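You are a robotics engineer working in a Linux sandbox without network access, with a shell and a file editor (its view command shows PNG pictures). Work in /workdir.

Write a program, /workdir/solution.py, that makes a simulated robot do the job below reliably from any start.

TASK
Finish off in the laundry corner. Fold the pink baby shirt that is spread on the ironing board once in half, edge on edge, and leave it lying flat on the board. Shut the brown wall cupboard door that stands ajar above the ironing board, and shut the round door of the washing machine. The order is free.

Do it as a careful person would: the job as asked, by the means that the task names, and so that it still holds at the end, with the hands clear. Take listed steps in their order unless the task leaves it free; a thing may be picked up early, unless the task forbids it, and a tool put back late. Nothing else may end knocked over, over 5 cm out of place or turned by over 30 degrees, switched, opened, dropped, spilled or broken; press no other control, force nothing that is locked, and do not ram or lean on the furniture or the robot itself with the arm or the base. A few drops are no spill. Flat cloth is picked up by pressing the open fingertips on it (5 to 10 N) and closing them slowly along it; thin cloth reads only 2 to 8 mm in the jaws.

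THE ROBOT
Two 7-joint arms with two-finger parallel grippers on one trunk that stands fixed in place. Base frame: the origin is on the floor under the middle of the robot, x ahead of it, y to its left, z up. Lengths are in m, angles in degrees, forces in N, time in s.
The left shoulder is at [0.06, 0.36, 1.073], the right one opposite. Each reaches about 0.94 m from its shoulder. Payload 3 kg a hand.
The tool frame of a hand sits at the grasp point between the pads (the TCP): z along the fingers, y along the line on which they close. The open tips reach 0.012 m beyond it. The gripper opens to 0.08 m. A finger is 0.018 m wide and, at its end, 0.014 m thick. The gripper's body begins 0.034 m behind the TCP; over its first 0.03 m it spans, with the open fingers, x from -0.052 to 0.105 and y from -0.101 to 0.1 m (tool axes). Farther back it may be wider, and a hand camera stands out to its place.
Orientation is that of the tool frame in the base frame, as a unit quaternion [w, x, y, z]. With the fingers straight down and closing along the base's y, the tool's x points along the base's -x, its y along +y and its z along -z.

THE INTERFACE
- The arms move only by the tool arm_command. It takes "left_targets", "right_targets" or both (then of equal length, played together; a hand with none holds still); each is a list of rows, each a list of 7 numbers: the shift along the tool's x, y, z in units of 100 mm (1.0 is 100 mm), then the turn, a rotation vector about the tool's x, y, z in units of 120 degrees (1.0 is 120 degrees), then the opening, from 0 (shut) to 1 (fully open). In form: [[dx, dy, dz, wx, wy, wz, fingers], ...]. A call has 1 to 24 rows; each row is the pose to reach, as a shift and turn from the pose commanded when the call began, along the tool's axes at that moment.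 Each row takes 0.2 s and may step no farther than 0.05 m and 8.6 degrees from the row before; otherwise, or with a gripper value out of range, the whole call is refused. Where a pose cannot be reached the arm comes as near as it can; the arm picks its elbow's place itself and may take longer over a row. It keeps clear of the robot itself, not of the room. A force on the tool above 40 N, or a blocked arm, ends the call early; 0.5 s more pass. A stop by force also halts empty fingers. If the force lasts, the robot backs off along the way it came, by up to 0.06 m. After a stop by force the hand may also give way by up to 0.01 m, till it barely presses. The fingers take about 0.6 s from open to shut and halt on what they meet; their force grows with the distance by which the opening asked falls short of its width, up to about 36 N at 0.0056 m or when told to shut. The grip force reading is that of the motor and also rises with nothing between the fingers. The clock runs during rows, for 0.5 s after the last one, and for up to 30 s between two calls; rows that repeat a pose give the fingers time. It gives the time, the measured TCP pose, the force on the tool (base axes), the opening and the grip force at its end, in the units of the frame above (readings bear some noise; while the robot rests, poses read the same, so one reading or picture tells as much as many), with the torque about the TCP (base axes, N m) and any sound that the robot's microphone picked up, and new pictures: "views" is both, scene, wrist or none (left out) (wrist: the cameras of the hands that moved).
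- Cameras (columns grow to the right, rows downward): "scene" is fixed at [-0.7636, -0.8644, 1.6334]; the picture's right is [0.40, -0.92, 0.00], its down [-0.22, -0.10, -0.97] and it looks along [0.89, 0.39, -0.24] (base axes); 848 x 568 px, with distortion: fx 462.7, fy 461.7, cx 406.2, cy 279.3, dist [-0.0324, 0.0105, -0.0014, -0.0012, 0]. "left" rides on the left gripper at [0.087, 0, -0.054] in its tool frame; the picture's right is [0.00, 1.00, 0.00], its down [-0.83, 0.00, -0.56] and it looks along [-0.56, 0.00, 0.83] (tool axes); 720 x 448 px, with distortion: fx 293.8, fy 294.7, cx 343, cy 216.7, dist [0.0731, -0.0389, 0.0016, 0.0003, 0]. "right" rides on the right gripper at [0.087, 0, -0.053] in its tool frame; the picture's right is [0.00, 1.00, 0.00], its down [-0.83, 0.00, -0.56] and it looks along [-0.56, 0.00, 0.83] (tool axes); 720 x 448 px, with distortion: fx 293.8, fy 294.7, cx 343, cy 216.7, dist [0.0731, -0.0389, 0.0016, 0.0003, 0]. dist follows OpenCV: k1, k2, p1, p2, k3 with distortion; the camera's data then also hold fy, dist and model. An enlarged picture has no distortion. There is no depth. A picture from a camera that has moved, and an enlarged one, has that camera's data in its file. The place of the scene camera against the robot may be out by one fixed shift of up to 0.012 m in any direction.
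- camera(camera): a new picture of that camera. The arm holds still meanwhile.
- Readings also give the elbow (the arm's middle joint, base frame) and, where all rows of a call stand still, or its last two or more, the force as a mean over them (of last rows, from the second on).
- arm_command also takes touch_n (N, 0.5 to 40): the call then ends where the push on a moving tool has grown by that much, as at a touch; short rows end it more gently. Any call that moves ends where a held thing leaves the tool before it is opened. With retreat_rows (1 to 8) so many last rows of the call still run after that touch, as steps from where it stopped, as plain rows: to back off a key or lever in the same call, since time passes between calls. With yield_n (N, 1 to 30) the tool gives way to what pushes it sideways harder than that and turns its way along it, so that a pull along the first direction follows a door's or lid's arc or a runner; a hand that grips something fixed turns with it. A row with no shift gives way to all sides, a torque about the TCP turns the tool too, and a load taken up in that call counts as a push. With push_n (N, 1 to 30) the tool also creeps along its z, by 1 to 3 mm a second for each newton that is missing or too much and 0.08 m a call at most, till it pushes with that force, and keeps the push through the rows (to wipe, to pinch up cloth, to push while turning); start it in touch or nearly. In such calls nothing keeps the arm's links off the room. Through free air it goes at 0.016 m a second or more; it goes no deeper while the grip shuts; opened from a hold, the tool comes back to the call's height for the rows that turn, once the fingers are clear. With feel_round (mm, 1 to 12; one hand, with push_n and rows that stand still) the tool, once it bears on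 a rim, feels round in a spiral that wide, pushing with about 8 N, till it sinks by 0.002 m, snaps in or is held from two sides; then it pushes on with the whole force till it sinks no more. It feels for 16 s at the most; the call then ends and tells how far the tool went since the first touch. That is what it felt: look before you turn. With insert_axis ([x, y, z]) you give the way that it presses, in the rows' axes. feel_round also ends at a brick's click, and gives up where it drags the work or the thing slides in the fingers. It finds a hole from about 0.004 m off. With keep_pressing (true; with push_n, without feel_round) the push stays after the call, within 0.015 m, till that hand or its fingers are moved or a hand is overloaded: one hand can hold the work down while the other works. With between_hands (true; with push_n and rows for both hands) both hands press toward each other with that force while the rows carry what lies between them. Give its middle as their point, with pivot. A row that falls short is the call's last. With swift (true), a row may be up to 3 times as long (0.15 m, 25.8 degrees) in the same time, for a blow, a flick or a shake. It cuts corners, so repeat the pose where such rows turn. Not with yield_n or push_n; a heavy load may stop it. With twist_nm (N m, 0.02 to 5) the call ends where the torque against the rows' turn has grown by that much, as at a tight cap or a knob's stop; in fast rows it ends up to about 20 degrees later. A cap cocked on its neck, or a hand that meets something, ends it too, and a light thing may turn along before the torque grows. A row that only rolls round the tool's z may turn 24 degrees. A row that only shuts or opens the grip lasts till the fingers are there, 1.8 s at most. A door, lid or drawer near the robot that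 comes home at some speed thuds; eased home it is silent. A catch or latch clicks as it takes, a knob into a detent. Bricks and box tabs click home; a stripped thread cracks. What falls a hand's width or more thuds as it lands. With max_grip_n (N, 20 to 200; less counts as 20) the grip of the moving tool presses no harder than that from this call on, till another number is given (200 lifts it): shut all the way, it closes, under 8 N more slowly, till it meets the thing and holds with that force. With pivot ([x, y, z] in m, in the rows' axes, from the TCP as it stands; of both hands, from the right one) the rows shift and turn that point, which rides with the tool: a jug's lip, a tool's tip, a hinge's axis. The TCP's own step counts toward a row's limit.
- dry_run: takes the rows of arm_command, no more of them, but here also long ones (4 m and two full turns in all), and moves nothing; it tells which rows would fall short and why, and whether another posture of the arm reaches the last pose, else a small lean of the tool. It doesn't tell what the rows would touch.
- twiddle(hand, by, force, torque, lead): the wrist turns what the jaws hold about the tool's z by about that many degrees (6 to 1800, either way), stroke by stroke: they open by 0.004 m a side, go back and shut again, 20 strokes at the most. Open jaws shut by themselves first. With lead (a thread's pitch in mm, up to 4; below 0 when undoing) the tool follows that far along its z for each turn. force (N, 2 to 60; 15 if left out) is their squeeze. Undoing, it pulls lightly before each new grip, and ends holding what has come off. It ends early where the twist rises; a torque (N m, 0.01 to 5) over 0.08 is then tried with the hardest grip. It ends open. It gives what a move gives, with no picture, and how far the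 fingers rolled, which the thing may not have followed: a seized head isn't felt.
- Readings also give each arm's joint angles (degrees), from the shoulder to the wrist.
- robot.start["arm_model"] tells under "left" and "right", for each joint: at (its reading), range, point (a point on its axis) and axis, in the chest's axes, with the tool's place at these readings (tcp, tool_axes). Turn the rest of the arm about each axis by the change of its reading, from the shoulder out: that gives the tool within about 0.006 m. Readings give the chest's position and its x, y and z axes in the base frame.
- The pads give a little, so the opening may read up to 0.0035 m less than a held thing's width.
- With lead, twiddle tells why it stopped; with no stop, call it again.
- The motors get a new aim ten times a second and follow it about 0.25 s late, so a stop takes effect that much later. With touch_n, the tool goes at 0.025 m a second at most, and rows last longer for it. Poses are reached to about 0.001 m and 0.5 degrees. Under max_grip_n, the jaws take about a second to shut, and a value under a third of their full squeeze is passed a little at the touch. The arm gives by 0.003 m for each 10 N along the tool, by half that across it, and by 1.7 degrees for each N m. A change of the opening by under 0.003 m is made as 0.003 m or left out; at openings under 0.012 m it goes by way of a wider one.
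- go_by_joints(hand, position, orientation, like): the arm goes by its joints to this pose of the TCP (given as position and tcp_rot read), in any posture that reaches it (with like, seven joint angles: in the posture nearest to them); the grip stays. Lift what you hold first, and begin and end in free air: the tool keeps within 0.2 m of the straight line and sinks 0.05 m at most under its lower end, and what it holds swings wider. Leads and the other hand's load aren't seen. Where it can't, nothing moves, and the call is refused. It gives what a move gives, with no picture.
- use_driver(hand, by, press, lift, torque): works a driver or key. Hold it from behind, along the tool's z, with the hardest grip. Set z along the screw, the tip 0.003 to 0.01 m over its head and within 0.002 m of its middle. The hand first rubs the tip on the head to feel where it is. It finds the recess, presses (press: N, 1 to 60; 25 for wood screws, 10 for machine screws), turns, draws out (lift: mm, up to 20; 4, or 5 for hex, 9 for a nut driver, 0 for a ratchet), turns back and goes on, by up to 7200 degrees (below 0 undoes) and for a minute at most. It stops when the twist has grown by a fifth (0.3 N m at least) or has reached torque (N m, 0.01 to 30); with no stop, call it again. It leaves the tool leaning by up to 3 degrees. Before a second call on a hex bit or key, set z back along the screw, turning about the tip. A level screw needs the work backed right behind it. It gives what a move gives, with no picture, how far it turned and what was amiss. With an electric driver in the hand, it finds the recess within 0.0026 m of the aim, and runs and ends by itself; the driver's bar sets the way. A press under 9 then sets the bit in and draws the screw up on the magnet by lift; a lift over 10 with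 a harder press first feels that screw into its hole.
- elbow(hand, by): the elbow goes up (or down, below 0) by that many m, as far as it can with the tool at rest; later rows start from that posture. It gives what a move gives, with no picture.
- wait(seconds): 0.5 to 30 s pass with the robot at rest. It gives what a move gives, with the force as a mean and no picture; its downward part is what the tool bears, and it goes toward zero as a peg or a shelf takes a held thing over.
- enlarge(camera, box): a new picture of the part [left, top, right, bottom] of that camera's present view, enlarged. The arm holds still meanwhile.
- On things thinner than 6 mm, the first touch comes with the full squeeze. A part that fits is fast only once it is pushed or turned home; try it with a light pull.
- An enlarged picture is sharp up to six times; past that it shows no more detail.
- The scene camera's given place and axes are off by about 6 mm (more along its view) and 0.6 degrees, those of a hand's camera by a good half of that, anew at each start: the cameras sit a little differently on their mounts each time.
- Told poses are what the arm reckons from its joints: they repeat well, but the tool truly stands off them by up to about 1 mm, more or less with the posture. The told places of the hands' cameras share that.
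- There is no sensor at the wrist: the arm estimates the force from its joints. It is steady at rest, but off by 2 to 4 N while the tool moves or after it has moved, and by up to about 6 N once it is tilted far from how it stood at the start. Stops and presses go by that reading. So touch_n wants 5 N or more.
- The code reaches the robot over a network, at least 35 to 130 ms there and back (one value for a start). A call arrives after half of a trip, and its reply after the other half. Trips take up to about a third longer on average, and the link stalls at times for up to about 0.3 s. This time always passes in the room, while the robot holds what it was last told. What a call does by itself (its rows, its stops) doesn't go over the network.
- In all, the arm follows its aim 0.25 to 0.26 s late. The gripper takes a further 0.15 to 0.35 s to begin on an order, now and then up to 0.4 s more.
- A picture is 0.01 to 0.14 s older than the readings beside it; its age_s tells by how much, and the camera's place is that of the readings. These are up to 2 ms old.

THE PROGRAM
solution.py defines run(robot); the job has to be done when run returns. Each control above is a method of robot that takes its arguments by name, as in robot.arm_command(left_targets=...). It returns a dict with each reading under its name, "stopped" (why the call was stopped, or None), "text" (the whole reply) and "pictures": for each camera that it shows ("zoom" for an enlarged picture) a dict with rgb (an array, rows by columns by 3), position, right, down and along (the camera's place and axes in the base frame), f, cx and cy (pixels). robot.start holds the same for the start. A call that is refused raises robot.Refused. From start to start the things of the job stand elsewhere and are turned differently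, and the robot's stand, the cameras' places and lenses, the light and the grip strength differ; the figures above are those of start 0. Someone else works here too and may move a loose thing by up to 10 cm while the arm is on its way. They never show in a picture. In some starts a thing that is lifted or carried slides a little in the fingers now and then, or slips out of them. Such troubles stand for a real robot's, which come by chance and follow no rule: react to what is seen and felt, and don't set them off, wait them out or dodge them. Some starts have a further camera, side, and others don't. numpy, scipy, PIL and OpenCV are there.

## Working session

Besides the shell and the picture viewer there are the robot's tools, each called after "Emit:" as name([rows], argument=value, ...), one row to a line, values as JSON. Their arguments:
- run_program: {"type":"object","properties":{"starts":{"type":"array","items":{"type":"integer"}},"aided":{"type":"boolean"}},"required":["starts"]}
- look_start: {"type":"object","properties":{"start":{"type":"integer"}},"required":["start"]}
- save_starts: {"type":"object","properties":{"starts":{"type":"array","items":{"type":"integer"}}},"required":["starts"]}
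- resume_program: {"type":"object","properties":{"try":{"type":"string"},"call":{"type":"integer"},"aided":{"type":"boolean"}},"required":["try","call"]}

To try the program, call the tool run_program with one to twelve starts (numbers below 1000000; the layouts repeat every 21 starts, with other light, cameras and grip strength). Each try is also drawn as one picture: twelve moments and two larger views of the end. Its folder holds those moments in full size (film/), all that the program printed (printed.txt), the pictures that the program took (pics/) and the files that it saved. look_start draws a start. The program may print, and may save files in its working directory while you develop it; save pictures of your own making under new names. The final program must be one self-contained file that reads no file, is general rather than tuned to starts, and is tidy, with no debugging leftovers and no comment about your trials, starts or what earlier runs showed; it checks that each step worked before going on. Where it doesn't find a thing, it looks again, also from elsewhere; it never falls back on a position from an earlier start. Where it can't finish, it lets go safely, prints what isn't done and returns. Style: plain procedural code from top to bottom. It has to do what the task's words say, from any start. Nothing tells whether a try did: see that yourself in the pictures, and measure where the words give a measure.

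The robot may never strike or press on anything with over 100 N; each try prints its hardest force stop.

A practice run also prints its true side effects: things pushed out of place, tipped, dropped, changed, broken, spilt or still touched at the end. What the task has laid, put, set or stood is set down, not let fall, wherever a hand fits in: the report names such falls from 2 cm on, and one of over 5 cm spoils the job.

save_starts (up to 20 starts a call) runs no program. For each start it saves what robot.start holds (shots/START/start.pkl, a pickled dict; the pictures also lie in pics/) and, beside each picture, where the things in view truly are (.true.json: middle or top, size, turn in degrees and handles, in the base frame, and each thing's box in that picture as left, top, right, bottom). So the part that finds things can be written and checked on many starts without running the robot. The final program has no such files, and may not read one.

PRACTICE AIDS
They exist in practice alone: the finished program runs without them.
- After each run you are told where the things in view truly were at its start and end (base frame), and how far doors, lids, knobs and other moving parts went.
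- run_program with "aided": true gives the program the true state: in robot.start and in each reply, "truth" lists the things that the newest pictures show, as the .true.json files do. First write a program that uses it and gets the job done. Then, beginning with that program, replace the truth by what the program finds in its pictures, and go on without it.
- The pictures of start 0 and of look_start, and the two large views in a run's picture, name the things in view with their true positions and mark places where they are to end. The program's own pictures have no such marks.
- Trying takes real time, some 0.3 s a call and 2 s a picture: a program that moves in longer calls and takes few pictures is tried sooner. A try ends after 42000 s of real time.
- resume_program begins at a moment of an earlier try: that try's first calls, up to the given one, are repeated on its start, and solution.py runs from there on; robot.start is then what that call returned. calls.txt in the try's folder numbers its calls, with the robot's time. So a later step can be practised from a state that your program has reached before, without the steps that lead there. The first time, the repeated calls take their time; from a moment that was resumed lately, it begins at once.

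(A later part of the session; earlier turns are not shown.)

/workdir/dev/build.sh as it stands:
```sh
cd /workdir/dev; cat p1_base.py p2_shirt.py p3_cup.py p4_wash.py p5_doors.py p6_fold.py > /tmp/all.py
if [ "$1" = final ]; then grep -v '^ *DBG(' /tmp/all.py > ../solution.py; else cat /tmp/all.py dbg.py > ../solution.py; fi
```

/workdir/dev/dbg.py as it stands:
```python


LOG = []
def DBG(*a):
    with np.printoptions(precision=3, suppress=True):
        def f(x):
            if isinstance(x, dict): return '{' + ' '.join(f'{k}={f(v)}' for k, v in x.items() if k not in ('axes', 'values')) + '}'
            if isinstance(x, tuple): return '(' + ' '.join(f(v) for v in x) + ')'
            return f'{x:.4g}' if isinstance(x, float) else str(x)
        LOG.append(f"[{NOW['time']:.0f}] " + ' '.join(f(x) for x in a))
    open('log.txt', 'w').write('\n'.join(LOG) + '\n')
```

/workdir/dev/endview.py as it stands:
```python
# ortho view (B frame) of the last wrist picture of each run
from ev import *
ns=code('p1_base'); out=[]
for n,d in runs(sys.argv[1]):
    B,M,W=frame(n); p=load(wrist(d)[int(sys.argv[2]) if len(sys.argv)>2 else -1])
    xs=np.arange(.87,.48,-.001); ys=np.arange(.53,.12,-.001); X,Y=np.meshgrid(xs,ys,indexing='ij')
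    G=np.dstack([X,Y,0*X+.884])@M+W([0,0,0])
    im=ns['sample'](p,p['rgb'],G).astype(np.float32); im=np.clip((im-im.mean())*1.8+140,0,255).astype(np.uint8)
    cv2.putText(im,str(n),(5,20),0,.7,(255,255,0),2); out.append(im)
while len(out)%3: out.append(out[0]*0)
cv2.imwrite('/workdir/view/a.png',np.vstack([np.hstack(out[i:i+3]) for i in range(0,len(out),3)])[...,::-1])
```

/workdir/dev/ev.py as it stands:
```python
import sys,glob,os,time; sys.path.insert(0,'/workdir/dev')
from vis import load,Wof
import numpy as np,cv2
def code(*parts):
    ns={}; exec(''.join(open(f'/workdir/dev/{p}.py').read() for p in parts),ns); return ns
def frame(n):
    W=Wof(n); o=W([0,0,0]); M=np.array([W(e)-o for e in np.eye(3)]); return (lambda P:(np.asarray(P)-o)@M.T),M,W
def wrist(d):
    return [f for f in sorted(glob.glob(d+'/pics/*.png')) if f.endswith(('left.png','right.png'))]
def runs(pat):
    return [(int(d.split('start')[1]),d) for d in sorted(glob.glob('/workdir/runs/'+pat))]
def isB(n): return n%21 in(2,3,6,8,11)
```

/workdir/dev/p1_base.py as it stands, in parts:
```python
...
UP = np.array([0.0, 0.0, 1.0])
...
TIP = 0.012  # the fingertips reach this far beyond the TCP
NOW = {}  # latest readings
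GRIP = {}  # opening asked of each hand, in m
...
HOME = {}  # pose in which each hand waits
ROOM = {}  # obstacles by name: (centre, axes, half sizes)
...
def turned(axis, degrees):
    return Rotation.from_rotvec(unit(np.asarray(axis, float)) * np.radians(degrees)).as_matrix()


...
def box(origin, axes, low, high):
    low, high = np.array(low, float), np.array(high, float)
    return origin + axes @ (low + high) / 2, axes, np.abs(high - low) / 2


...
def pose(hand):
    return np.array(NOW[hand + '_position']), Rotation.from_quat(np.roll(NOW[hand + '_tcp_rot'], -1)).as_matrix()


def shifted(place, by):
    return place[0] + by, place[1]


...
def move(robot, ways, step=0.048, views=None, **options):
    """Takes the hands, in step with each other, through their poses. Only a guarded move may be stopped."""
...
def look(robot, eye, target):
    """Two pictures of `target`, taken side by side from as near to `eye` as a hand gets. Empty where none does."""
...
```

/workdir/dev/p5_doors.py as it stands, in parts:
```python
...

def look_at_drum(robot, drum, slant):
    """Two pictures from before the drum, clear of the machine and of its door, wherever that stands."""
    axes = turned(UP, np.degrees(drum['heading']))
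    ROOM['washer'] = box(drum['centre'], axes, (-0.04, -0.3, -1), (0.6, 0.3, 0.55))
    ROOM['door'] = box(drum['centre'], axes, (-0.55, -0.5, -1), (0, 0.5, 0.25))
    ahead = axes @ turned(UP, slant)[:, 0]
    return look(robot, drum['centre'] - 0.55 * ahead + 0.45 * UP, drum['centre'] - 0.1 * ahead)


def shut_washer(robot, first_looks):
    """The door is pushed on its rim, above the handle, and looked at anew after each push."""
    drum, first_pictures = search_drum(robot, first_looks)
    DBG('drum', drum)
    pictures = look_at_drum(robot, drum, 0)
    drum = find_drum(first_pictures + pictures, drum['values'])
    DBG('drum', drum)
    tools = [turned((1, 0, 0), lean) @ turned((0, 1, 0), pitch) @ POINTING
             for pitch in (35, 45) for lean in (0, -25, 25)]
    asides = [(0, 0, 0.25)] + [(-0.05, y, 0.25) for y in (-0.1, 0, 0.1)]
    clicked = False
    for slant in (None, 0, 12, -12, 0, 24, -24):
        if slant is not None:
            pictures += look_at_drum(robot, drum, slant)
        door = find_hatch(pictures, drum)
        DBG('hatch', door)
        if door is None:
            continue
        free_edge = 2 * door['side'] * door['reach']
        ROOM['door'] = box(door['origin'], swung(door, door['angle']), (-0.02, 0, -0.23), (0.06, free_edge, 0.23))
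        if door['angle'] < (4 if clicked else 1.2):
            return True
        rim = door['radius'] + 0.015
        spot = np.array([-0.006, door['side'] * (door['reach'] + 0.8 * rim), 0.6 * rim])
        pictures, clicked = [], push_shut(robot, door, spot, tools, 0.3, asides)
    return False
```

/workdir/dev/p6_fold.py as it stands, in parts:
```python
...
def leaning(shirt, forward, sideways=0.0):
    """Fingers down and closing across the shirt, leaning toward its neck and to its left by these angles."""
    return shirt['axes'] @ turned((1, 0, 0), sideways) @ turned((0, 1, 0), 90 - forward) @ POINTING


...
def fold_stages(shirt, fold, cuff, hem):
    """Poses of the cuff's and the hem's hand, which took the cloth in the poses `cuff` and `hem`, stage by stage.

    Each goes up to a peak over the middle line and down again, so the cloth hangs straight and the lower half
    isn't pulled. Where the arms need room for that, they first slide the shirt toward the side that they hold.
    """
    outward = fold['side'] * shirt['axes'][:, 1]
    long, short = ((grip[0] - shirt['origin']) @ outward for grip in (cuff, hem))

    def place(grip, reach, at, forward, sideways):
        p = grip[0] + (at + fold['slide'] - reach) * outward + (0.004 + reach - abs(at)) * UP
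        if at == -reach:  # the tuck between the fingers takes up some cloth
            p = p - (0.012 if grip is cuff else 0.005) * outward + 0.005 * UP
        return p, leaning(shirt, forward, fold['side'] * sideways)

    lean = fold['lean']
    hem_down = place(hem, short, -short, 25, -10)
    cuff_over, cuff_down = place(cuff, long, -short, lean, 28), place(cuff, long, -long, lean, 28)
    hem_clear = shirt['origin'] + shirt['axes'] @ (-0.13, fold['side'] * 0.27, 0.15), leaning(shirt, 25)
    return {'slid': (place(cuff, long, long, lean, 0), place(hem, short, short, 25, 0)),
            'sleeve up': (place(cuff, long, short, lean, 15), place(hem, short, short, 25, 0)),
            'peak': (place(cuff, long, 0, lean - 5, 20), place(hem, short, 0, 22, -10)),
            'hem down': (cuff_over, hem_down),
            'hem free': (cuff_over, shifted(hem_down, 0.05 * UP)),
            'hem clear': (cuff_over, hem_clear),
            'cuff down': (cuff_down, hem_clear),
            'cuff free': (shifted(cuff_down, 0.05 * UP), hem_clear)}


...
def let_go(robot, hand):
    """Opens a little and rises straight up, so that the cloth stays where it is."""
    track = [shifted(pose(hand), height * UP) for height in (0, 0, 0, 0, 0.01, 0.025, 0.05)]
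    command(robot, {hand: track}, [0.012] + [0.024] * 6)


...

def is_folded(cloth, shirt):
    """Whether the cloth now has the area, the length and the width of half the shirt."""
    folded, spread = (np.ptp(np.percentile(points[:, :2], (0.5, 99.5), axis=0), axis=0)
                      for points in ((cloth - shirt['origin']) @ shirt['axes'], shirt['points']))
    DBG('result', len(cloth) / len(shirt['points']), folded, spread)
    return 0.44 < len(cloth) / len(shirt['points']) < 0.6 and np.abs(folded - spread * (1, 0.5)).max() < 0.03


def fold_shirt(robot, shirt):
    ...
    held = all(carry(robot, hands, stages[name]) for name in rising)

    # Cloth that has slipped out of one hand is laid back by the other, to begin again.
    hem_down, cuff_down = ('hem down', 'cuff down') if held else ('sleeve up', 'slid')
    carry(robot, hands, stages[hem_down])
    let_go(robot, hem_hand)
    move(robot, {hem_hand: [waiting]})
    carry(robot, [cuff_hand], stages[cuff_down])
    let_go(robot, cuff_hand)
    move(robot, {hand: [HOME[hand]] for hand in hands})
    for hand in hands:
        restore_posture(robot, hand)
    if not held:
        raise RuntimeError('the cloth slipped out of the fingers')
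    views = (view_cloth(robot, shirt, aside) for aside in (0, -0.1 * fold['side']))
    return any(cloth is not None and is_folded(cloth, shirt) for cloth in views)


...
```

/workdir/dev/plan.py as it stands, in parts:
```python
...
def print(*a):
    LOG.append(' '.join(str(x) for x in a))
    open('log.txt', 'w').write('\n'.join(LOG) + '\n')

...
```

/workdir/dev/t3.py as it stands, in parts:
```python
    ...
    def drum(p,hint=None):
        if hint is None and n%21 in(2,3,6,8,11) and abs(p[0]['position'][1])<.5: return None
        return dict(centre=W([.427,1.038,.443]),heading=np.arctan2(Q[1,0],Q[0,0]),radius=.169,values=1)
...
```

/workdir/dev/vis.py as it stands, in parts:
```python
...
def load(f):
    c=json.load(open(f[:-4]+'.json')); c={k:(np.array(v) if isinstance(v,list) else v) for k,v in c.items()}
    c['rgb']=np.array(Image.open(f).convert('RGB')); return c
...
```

```bash
cd /workdir/dev; grep -n "def runs" -A4 ev.py; python3 endview.py '015_start*' | tail -3; python3 - <<'EOF'
s=open('p5_doors.py').read()
old=s[s.index('def look_at_drum('):s.index('def shut_washer(')]
new='''def note_washer(drum):
    """Keeps the arms clear of the machine and of its door, wherever that stands."""
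    axes = turned(UP, np.degrees(drum['heading']))
    ROOM['washer'] = box(drum['centre'], axes, (-0.04, -0.3, -1), (0.6, 0.3, 0.55))
    ROOM['door'] = box(drum['centre'], axes, (-0.55, -0.5, -1), (0, 0.5, 0.25))


def look_at_drum(robot, drum, slant):
    """Two pictures from before the drum."""
    note_washer(drum)
    ahead = turned(UP, np.degrees(drum['heading']) + slant)[:, 0]
    return look(robot, drum['centre'] - 0.55 * ahead + 0.45 * UP, drum['centre'] - 0.1 * ahead)


'''
s=s.replace(old,new)
s=s.replace("""drum['values'])
    DBG('drum', drum)
""","""drum['values'])
    DBG('drum', drum)
    note_washer(drum)
""")
open('p5_doors.py','w').write(s)
EOF
sed -n '/^def note_washer/,$p' p5_doors.py
```

```text
10:def runs(pat):
11-    return [(int(d.split('start')[1]),d) for d in sorted(glob.glob('/workdir/runs/'+pat))]
12-def isB(n): return n%21 in(2,3,6,8,11)
def note_washer(drum):
    """Keeps the arms clear of the machine and of its door, wherever that stands."""
    axes = turned(UP, np.degrees(drum['heading']))
    ROOM['washer'] = box(drum['centre'], axes, (-0.04, -0.3, -1), (0.6, 0.3, 0.55))
    ROOM['door'] = box(drum['centre'], axes, (-0.55, -0.5, -1), (0, 0.5, 0.25))


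def look_at_drum(robot, drum, slant):
    """Two pictures from before the drum."""
    note_washer(drum)
    ahead = turned(UP, np.degrees(drum['heading']) + slant)[:, 0]
    return look(robot, drum['centre'] - 0.55 * ahead + 0.45 * UP, drum['centre'] - 0.1 * ahead)


def shut_washer(robot, first_looks):
    """The door is pushed on its rim, above the handle, and looked at anew after each push."""
    drum, first_pictures = search_drum(robot, first_looks)
    DBG('drum', drum)
    pictures = look_at_drum(robot, drum, 0)
    drum = find_drum(first_pictures + pictures, drum['values'])
    DBG('drum', drum)
    note_washer(drum)
    tools = [turned((1, 0, 0), lean) @ turned((0, 1, 0), pitch) @ POINTING
             for pitch in (35, 45) for lean in (0, -25, 25)]
    asides = [(0, 0, 0.25)] + [(-0.05, y, 0.25) for y in (-0.1, 0, 0.1)]
    clicked = False
    for slant in (None, 0, 12, -12, 0, 24, -24):
        if slant is not None:
            pictures += look_at_drum(robot, drum, slant)
        door = find_hatch(pictures, drum)
        DBG('hatch', door)
        if door is None:
            continue
        free_edge = 2 * door['side'] * door['reach']
        ROOM['door'] = box(door['origin'], swung(door, door['angle']), (-0.02, 0, -0.23), (0.06, free_edge, 0.23))
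        if door['angle'] < (4 if clicked else 1.2):
            return True
        rim = door['radius'] + 0.015
        spot = np.array([-0.006, door['side'] * (door['reach'] + 0.8 * rim), 0.6 * rim])
        pictures, clicked = [], push_shut(robot, door, spot, tools, 0.3, asides)
    return False
```

View /workdir/view/a.png

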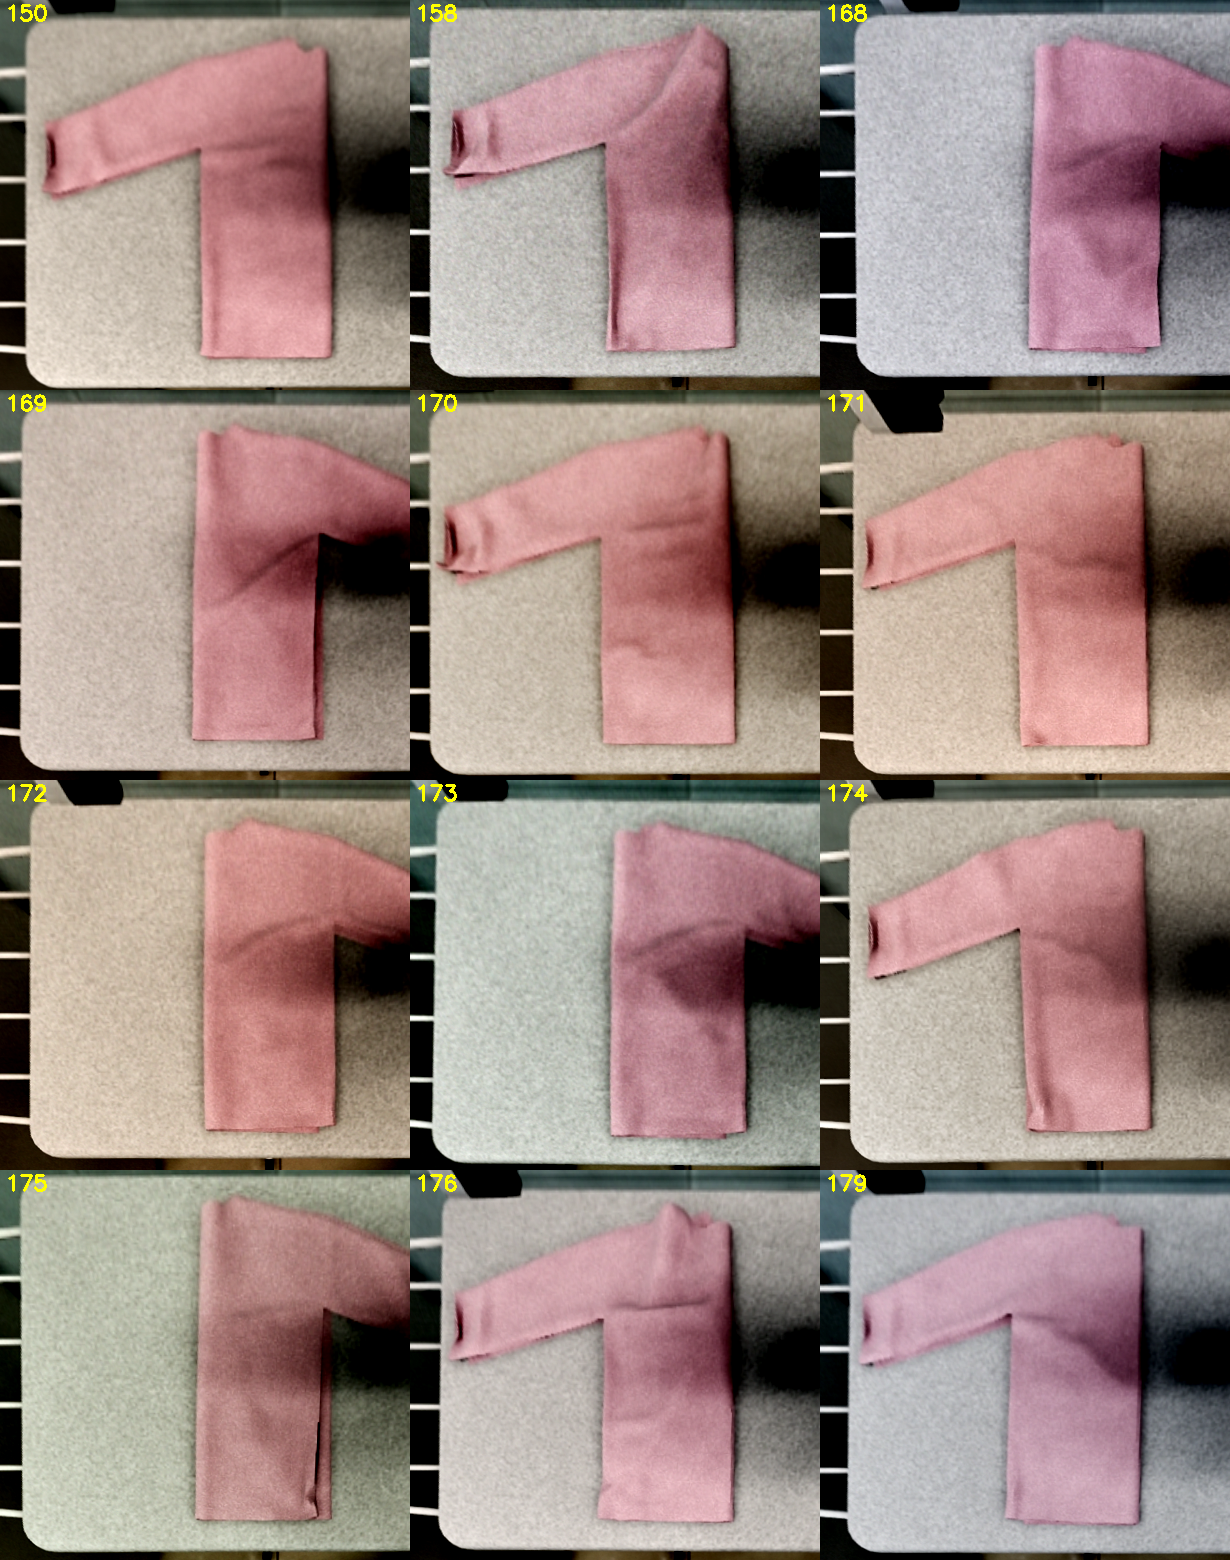

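```bash
cd /workdir/dev; cat ev.py; cat > hv2.py <<'EOF'
# plane-sweep height map of the folded shirt from the last picture pair
from ev import *
ns=code('p1_base'); out=[]
for n,d in runs(sys.argv[1]):
    if len(sys.argv)>2 and str(n) not in sys.argv[2:]: continue
    B,M,W=frame(n); ps=[load(x) for x in wrist(d)[-2:]]
    xs=np.arange(.87,.48,-.001); ys=np.arange(.53,.12,-.001) if isB(n) else np.arange(.42,.01,-.001); X,Y=np.meshgrid(xs,ys,indexing='ij')
    hs=np.arange(.868,.935,.002); cost=[]
    ims=[p['rgb'].astype(np.float32) for p in ps]
    for h in hs:
        G=np.dstack([X,Y,0*X+h])@M+W([0,0,0])
        a,b=[ns['sample'](p,im,G).mean(2) for p,im in zip(ps,ims)]
        a,b=[cv2.GaussianBlur(v,(0,0),1)-cv2.GaussianBlur(v,(0,0),6) for v in (a,b)]
        g=lambda v:cv2.GaussianBlur(v,(0,0),6)
        cost.append(g(a*b)/np.sqrt(g(a*a)*g(b*b)+1e-3))
    cost=np.array(cost); H=hs[cost.argmax(0)]; conf=cost.max(0)
    G=np.dstack([X,Y,0*X+.884])@M+W([0,0,0])
    im=ns['sample'](ps[1],ps[1]['rgb'],G).astype(np.float32); im=np.clip((im-im.mean())*1.8+140,0,255).astype(np.uint8)
    base=np.median(H[conf>.6]); col=cv2.applyColorMap(np.clip((H-base+.005)/.045*255,0,255).astype(np.uint8),cv2.COLORMAP_JET)[...,::-1].copy(); col[conf<.7]=0
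    cv2.putText(im,str(n),(5,20),0,.7,(255,255,0),2); out.append(np.vstack([im,col]))
    ok=cv2.erode((conf>.8).astype(np.uint8),np.ones((5,5)))>0
    print(n,round(base,3),np.round(np.percentile(H[ok]-base,(90,99,99.8)),3))
cv2.imwrite('/workdir/view/a.png',np.hstack(out)[...,::-1])
EOF
python3 hv2.py '015_start*' 158 176 150
```

```text
import sys,glob,os,time; sys.path.insert(0,'/workdir/dev')
from vis import load,Wof
import numpy as np,cv2
def code(*parts):
    ns={}; exec(''.join(open(f'/workdir/dev/{p}.py').read() for p in parts),ns); return ns
def frame(n):
    W=Wof(n); o=W([0,0,0]); M=np.array([W(e)-o for e in np.eye(3)]); return (lambda P:(np.asarray(P)-o)@M.T),M,W
def wrist(d):
    return [f for f in sorted(glob.glob(d+'/pics/*.png')) if f.endswith(('left.png','right.png'))]
def runs(pat):
    return [(int(d.split('start')[1]),d) for d in sorted(glob.glob('/workdir/runs/'+pat))]
def isB(n): return n%21 in(2,3,6,8,11)
150 0.884 [0.01 0.05 0.05]
158 0.884 [0.044 0.05  0.05 ]
176 0.876 [0.028 0.058 0.058]
```

View /workdir/view/a.png

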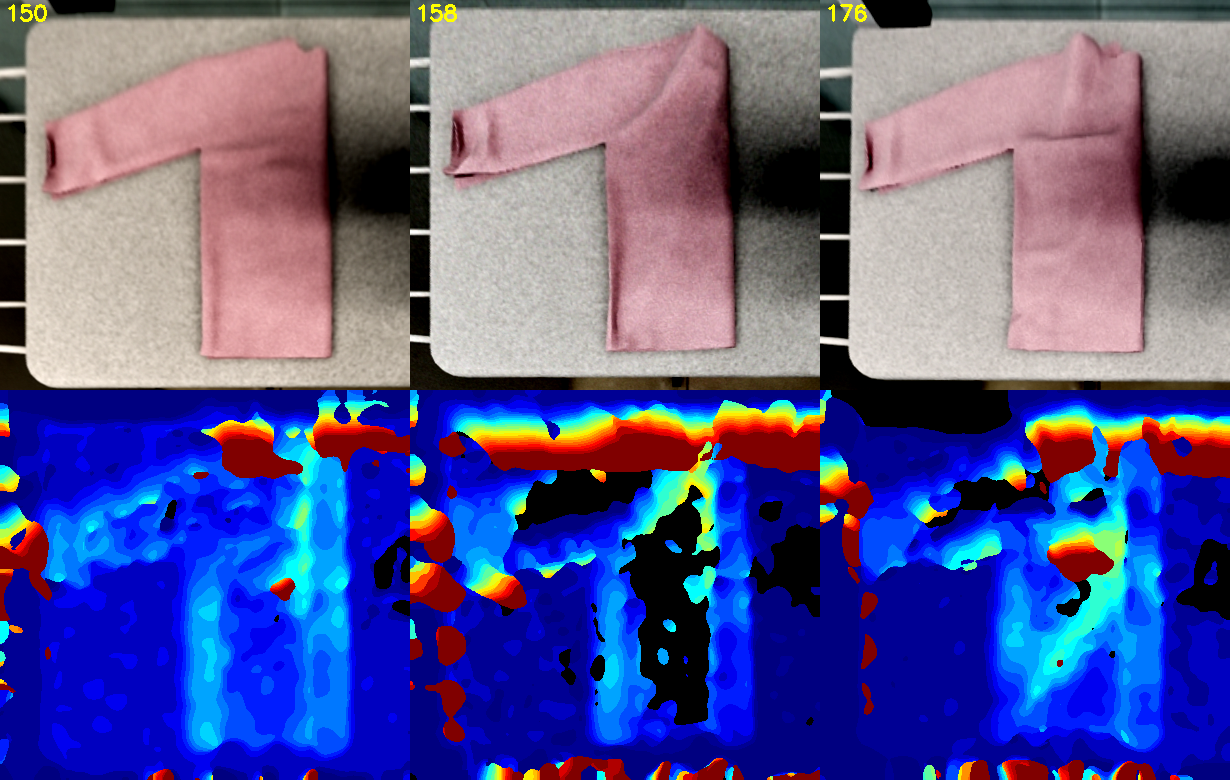

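```bash
cd /workdir; tail -22 runs/015_start158/calls.txt; cat > solution.py <<'EOF'
def run(robot):
    r = robot.camera(camera='scene')
    for t in r['truth']:
        if 'shirt' in str(t): print(t)
EOF
```

```text
50 150.0 s arm_command
51 153.9 s arm_command
52 155.2 s arm_command
53 156.2 s arm_command
54 158.1 s arm_command
55 160.8 s arm_command
56 163.6 s arm_command
57 165.8 s arm_command
58 166.7 s arm_command
59 168.8 s arm_command
60 171.6 s arm_command
61 173.8 s arm_command
62 176.0 s arm_command
63 178.5 s arm_command
64 180.9 s arm_command
65 183.7 s arm_command
66 186.6 s arm_command
67 188.9 s arm_command
68 190.3 s go_by_joints
69 193.8 s arm_command
70 195.3 s arm_command
71 197.5 s arm_command
```

Emit:
resume_program(try="015_start158", call=71, aided=true)

```text
start 158: the program ran to its end; ended at 198 s after 1 calls; force stops 1, the hardest at 40 N; side effects: none; picture: runs/016_start158/film.png
truly, at the start (base frame, m): mending cupboard left door middle [0.571, 0.29, 1.774], turned to 25.0 degrees (shut 0.0, open 100.0); washing machine door middle [0.289, 1.065, 0.442], turned to 30.0 degrees (shut 0.0, open 130.0); pink baby shirt middle [0.692, 0.2, 0.88], its own corners [[0.52, 0.33, 0.882], [0.52, 0.07, 0.881], [0.751, -0.083, 0.882], [0.751, 0.483, 0.882]], 100% lying open; ironing board top top [0.68, 0.132, 0.879], turned -90.0 degrees
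truly, at the end (base frame, m): washing machine door middle [0.409, 1.038, 0.442], turned to 0.0 degrees (shut 0.0, open 130.0); pink baby shirt middle [0.688, 0.306, 0.884], its own corners [[0.518, 0.326, 0.88], [0.515, 0.323, 0.89], [0.749, 0.478, 0.891], [0.751, 0.48, 0.882]], 53% lying open; ironing board top top [0.68, 0.132, 0.879], turned -90.0 degrees
truly, parts that move: mending cupboard left door turns from 0 (shut) to 100 (open) degrees: 25 at the start, 0 to 25 on the way, -0 at the end; washing machine door turns from 0 (shut) to 130 (open) degrees: 30 at the start, -0 to 30 on the way, 0 at the end; mending cupboard right door turns from 0 (shut) to 100 (open) degrees: 0 at the start, 0 to 0 on the way, 0 at the end; washing machine power button slides from 0 (shut) to 2 (open) mm: -0 at the start, -0 to -0 on the way, -0 at the end; washing machine program dial turns from 0 (shut) to 315 (open) degrees: 0 at the start, 0 to 0 on the way, 0 at the end; washing machine start button slides from 0 (shut) to 2 (open) mm: -0 at the start, -0 to -0 on the way, -0 at the end
{'name': 'pink baby shirt', 'centre': [0.688, 0.306, 0.884], 'corners': [[0.814, 0.208, 0.886], [0.751, 0.48, 0.882], [0.515, 0.33, 0.886], [0.519, 0.201, 0.887]], 'top_z': 0.907, 'own_corners': [[0.518, 0.326, 0.88], [0.515, 0.323, 0.89], [0.749, 0.478, 0.891], [0.751, 0.48, 0.882]], 'lies_open': 0.53}
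```

```bash
cd /workdir; cat > dev/e4.py <<'EOF'

def show(robot, tag):
    r = robot.camera(camera='left')
    for t in r['truth']:
        if 'shirt' in t['name']: print(tag, t['top_z'], t['lies_open'], t['own_corners'])

def run(robot):
    NOW.update(robot.start); GRIP.update(left=0.0, right=0.08)
    home = pose('left'); R = home[1]
    for x, y in ((0.805, 0.24), (0.78, 0.265), (0.77, 0.22), (0.81, 0.27)):
        GRIP['left'] = 0.012
        move(robot, {'left': [(np.array([x, y, 0.96]), R), (np.array([x, y, 0.915]), R)]})
        move(robot, {'left': [(np.array([x, y, 0.88]), R)]}, 0.004, touch_n=5)
        z = pose('left')[0][2]
        move(robot, {'left': [(np.array([x, y, 0.96]), R)]})
        show(robot, (x, y, z))
    move(robot, {'left': [(np.array([0.62, 0.28, 1.15]), R)]}, views='wrist')
    show(robot, 'end')
EOF
cat dev/p1_base.py dev/e4.py > solution.py
```

```text
(no output)
```

Emit:
resume_program(try="015_start158", call=71, aided=true)

```text
start 158: the program ran to its end; ended at 221 s after 18 calls; force stops 0; side effects: none; picture: runs/017_start158/film.png
truly, at the start (base frame, m): mending cupboard left door middle [0.571, 0.29, 1.774], turned to 25.0 degrees (shut 0.0, open 100.0); washing machine door middle [0.289, 1.065, 0.442], turned to 30.0 degrees (shut 0.0, open 130.0); pink baby shirt middle [0.692, 0.2, 0.88], its own corners [[0.52, 0.33, 0.882], [0.52, 0.07, 0.881], [0.751, -0.083, 0.882], [0.751, 0.483, 0.882]], 100% lying open; ironing board top top [0.68, 0.132, 0.879], turned -90.0 degrees
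truly, at the end (base frame, m): pink baby shirt middle [0.689, 0.305, 0.883], its own corners [[0.518, 0.326, 0.88], [0.516, 0.323, 0.891], [0.749, 0.478, 0.891], [0.751, 0.48, 0.882]], 54% lying open; ironing board top top [0.68, 0.132, 0.879], turned -90.0 degrees; ironing board middle [0.68, 0.02, 0.439], turned -90.0 degrees
truly, parts that move: mending cupboard left door turns from 0 (shut) to 100 (open) degrees: 25 at the start, 25 to 25 on the way, 25 at the end; washing machine door turns from 0 (shut) to 130 (open) degrees: 30 at the start, 0 to 30 on the way, 0 at the end
(0.805, 0.24, np.float64(0.8967)) 0.902 0.54 [[0.518, 0.326, 0.88], [0.515, 0.323, 0.891], [0.749, 0.478, 0.891], [0.751, 0.48, 0.882]]
(0.78, 0.265, np.float64(0.8963)) 0.902 0.54 [[0.518, 0.326, 0.88], [0.515, 0.323, 0.89], [0.749, 0.478, 0.891], [0.751, 0.48, 0.882]]
(0.77, 0.22, np.float64(0.8963)) 0.901 0.54 [[0.518, 0.326, 0.88], [0.516, 0.323, 0.891], [0.749, 0.478, 0.891], [0.751, 0.48, 0.882]]
(0.81, 0.27, np.float64(0.8962)) 0.901 0.54 [[0.518, 0.326, 0.88], [0.516, 0.323, 0.891], [0.749, 0.478, 0.891], [0.751, 0.48, 0.882]]
end 0.901 0.54 [[0.518, 0.326, 0.88], [0.516, 0.323, 0.891], [0.749, 0.478, 0.891], [0.751, 0.48, 0.882]]
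```

View /workdir/runs/017_start158/film.png

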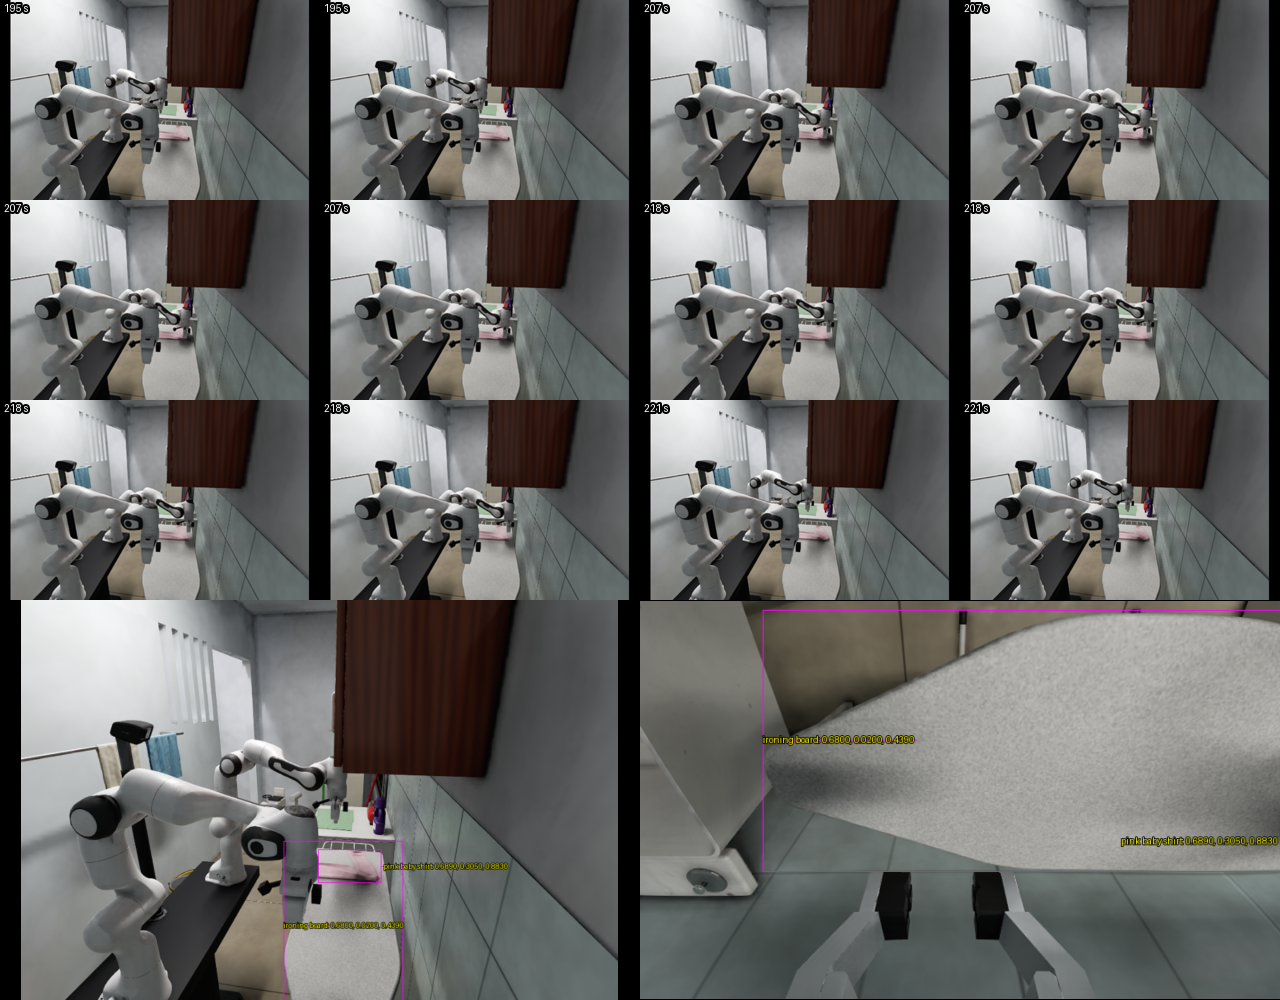

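```bash
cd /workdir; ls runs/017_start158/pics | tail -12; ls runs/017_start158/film
```

```text
099_left.json
099_left.png
104_left.json
104_left.png
108_left.json
108_left.png
113_left.json
113_left.png
114_left.json
114_left.png
115_left.json
115_left.png
00_195s.png
01_195s.png
02_207s.png
03_207s.png
04_207s.png
05_207s.png
06_218s.png
07_218s.png
08_218s.png
09_218s.png
10_221s.png
11_221s.png
```

```bash
cd /workdir; python3 - <<'EOF'
import cv2,numpy as np
a=cv2.imread('runs/015_start158/pics/000_scene.png'); b=cv2.imread('runs/017_start158/film/11_221s.png'); b=cv2.resize(b,a.shape[1::-1])
cv2.imwrite('view/a.png',np.hstack([a[:300,300:600],b[:300,300:600]]))
EOF
```

```text
(no output)
```

View /workdir/view/a.png

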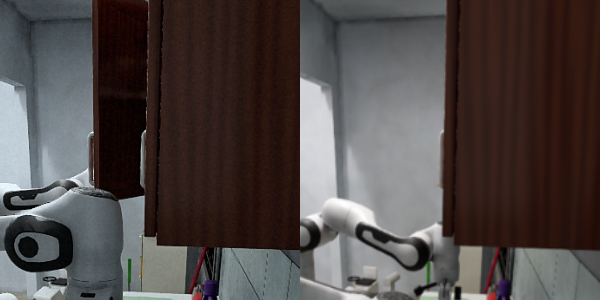

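```bash
cd /workdir/dev; python3 endview.py '010_start*'; python3 -c "
import cv2; a=cv2.imread('/workdir/view/a.png'); cv2.imwrite('/workdir/view/a.png',cv2.resize(a,None,fx=.7,fy=.7,interpolation=cv2.INTER_AREA))"
```

```text
(no output)
```

View /workdir/view/a.png

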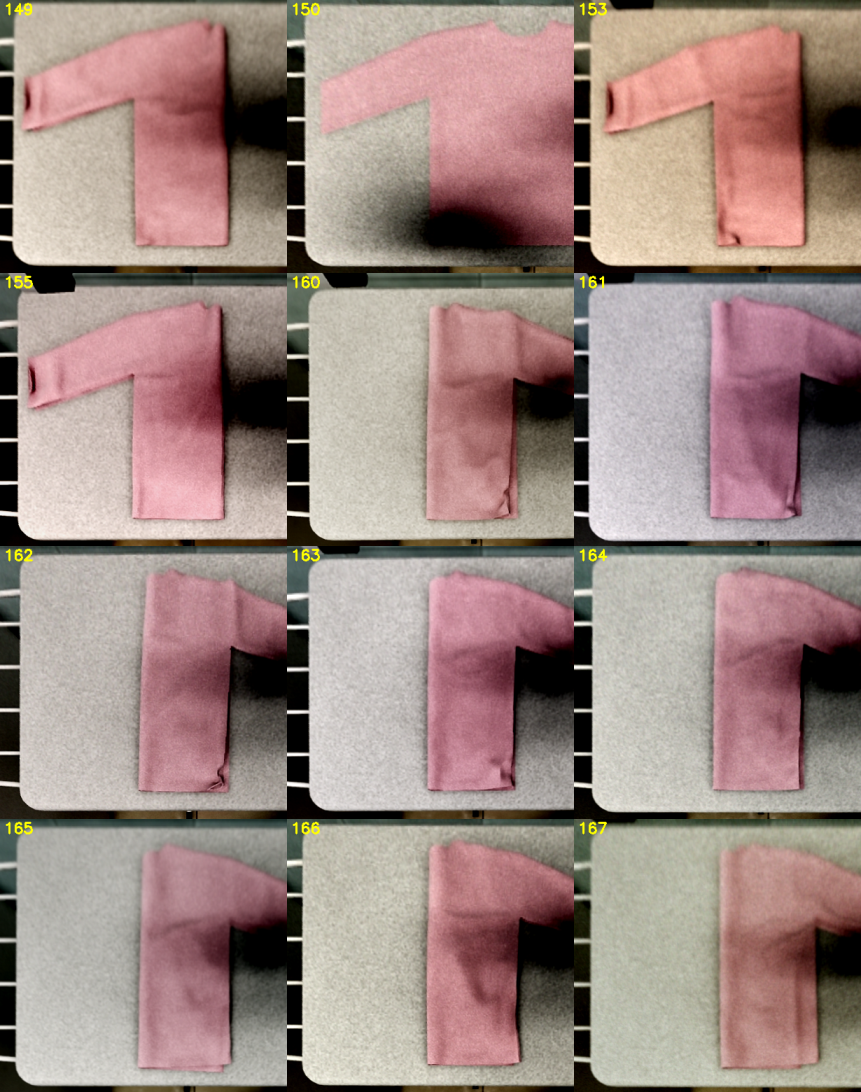

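```bash
cd /workdir/dev; python3 - <<'EOF'
s=open('p6_fold.py').read()
s=s.replace("""    return {'slid': (place""","""    shoulder = np.array([shirt['points'][:, 0].max() - 0.04, fold['side'] * (fold['slide'] - 0.05), TIP + 0.05])
    return {'slid': (place""")
s=s.replace("""            'cuff free': (shifted(cuff_down, 0.05 * UP), hem_clear)}
""","""            'cuff free': (shifted(cuff_down, 0.05 * UP), hem_clear),
            'over shoulder': ((shirt['origin'] + shirt['axes'] @ shoulder, leaning(shirt, lean)), hem_clear)}
""")
s=s.replace('''def is_folded(''','''def pat(robot, hand, above):
    """Presses the cloth down lightly below the pose `above`."""
    move(robot, {hand: [above, shifted(above, -0.025 * UP)]})
    move(robot, {hand: [shifted(above, -0.065 * UP)]}, 0.004, touch_n=5)
    DBG('pat', pose(hand)[0], above[0])
    move(robot, {hand: [above]})


def is_folded(''')
s=s.replace("""    let_go(robot, cuff_hand)
    move(robot, {hand: [HOME""","""    let_go(robot, cuff_hand)
    DBG('before pat', top_of(robot, cuff_hand))
    if held:
        pat(robot, cuff_hand, stages['over shoulder'][0])  # the upper half tends to stand up in a ridge there
    DBG('after pat', top_of(robot, cuff_hand))
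    move(robot, {hand: [HOME""")
open('p6_fold.py','w').write(s)
open('dbg.py','a').write('''
def top_of(robot, hand):
    if 'truth' not in robot.start: return None
    return [(t['top_z'], t['lies_open'], t['own_corners']) for t in robot.camera(camera=hand)['truth'] if 'shirt' in t['name']]
''')
EOF
sh build.sh; cd /tmp/w; for a in 2 0 2,-0.1,0 0,-0.1,0; do (python3 /workdir/dev/t3.py $a | grep -v '^joints' | cut -c1-260) & done; wait
```

```text
== 0 sim 154.3 cpu 26.4 arm gap 0.033 [['right', '0.034'], ['left', '0.0585']]
    [102] folds [(1, 'right', 0, 0.1, 0.003), (1, 'right', 0, 0.14, 0.032), (1, 'right', 0, 0.17, 0.032), (1, 'right', 0, 0.21, -0.004)] best 0.14 0 0.03212
== 0,-0.1,0 sim 156.7 cpu 27.4 arm gap 0.016 [['right', '0.034'], ['left', '0.0585']]
    [104] folds [(1, 'right', 0, 0.17, -0.013), (1, 'right', 0, 0.21, 0.015), (1, 'right', 0, 0.25, 0.017)] best 0.21 0 0.01489
== 2,-0.1,0 sim 177.8 cpu 30.2 arm gap 0.027 [['left', '0.034'], ['left', '0.0311']]
    [126] folds [(-1, 'left', 20, 0, 0.019)] best 0 20 0.01946
== 2 sim 175.8 cpu 30.5 arm gap 0.071 [['left', '0.034'], ['left', '0.0311']]
    [125] folds [(-1, 'left', 0, 0, 0.043)] best 0 0 0.04312
```

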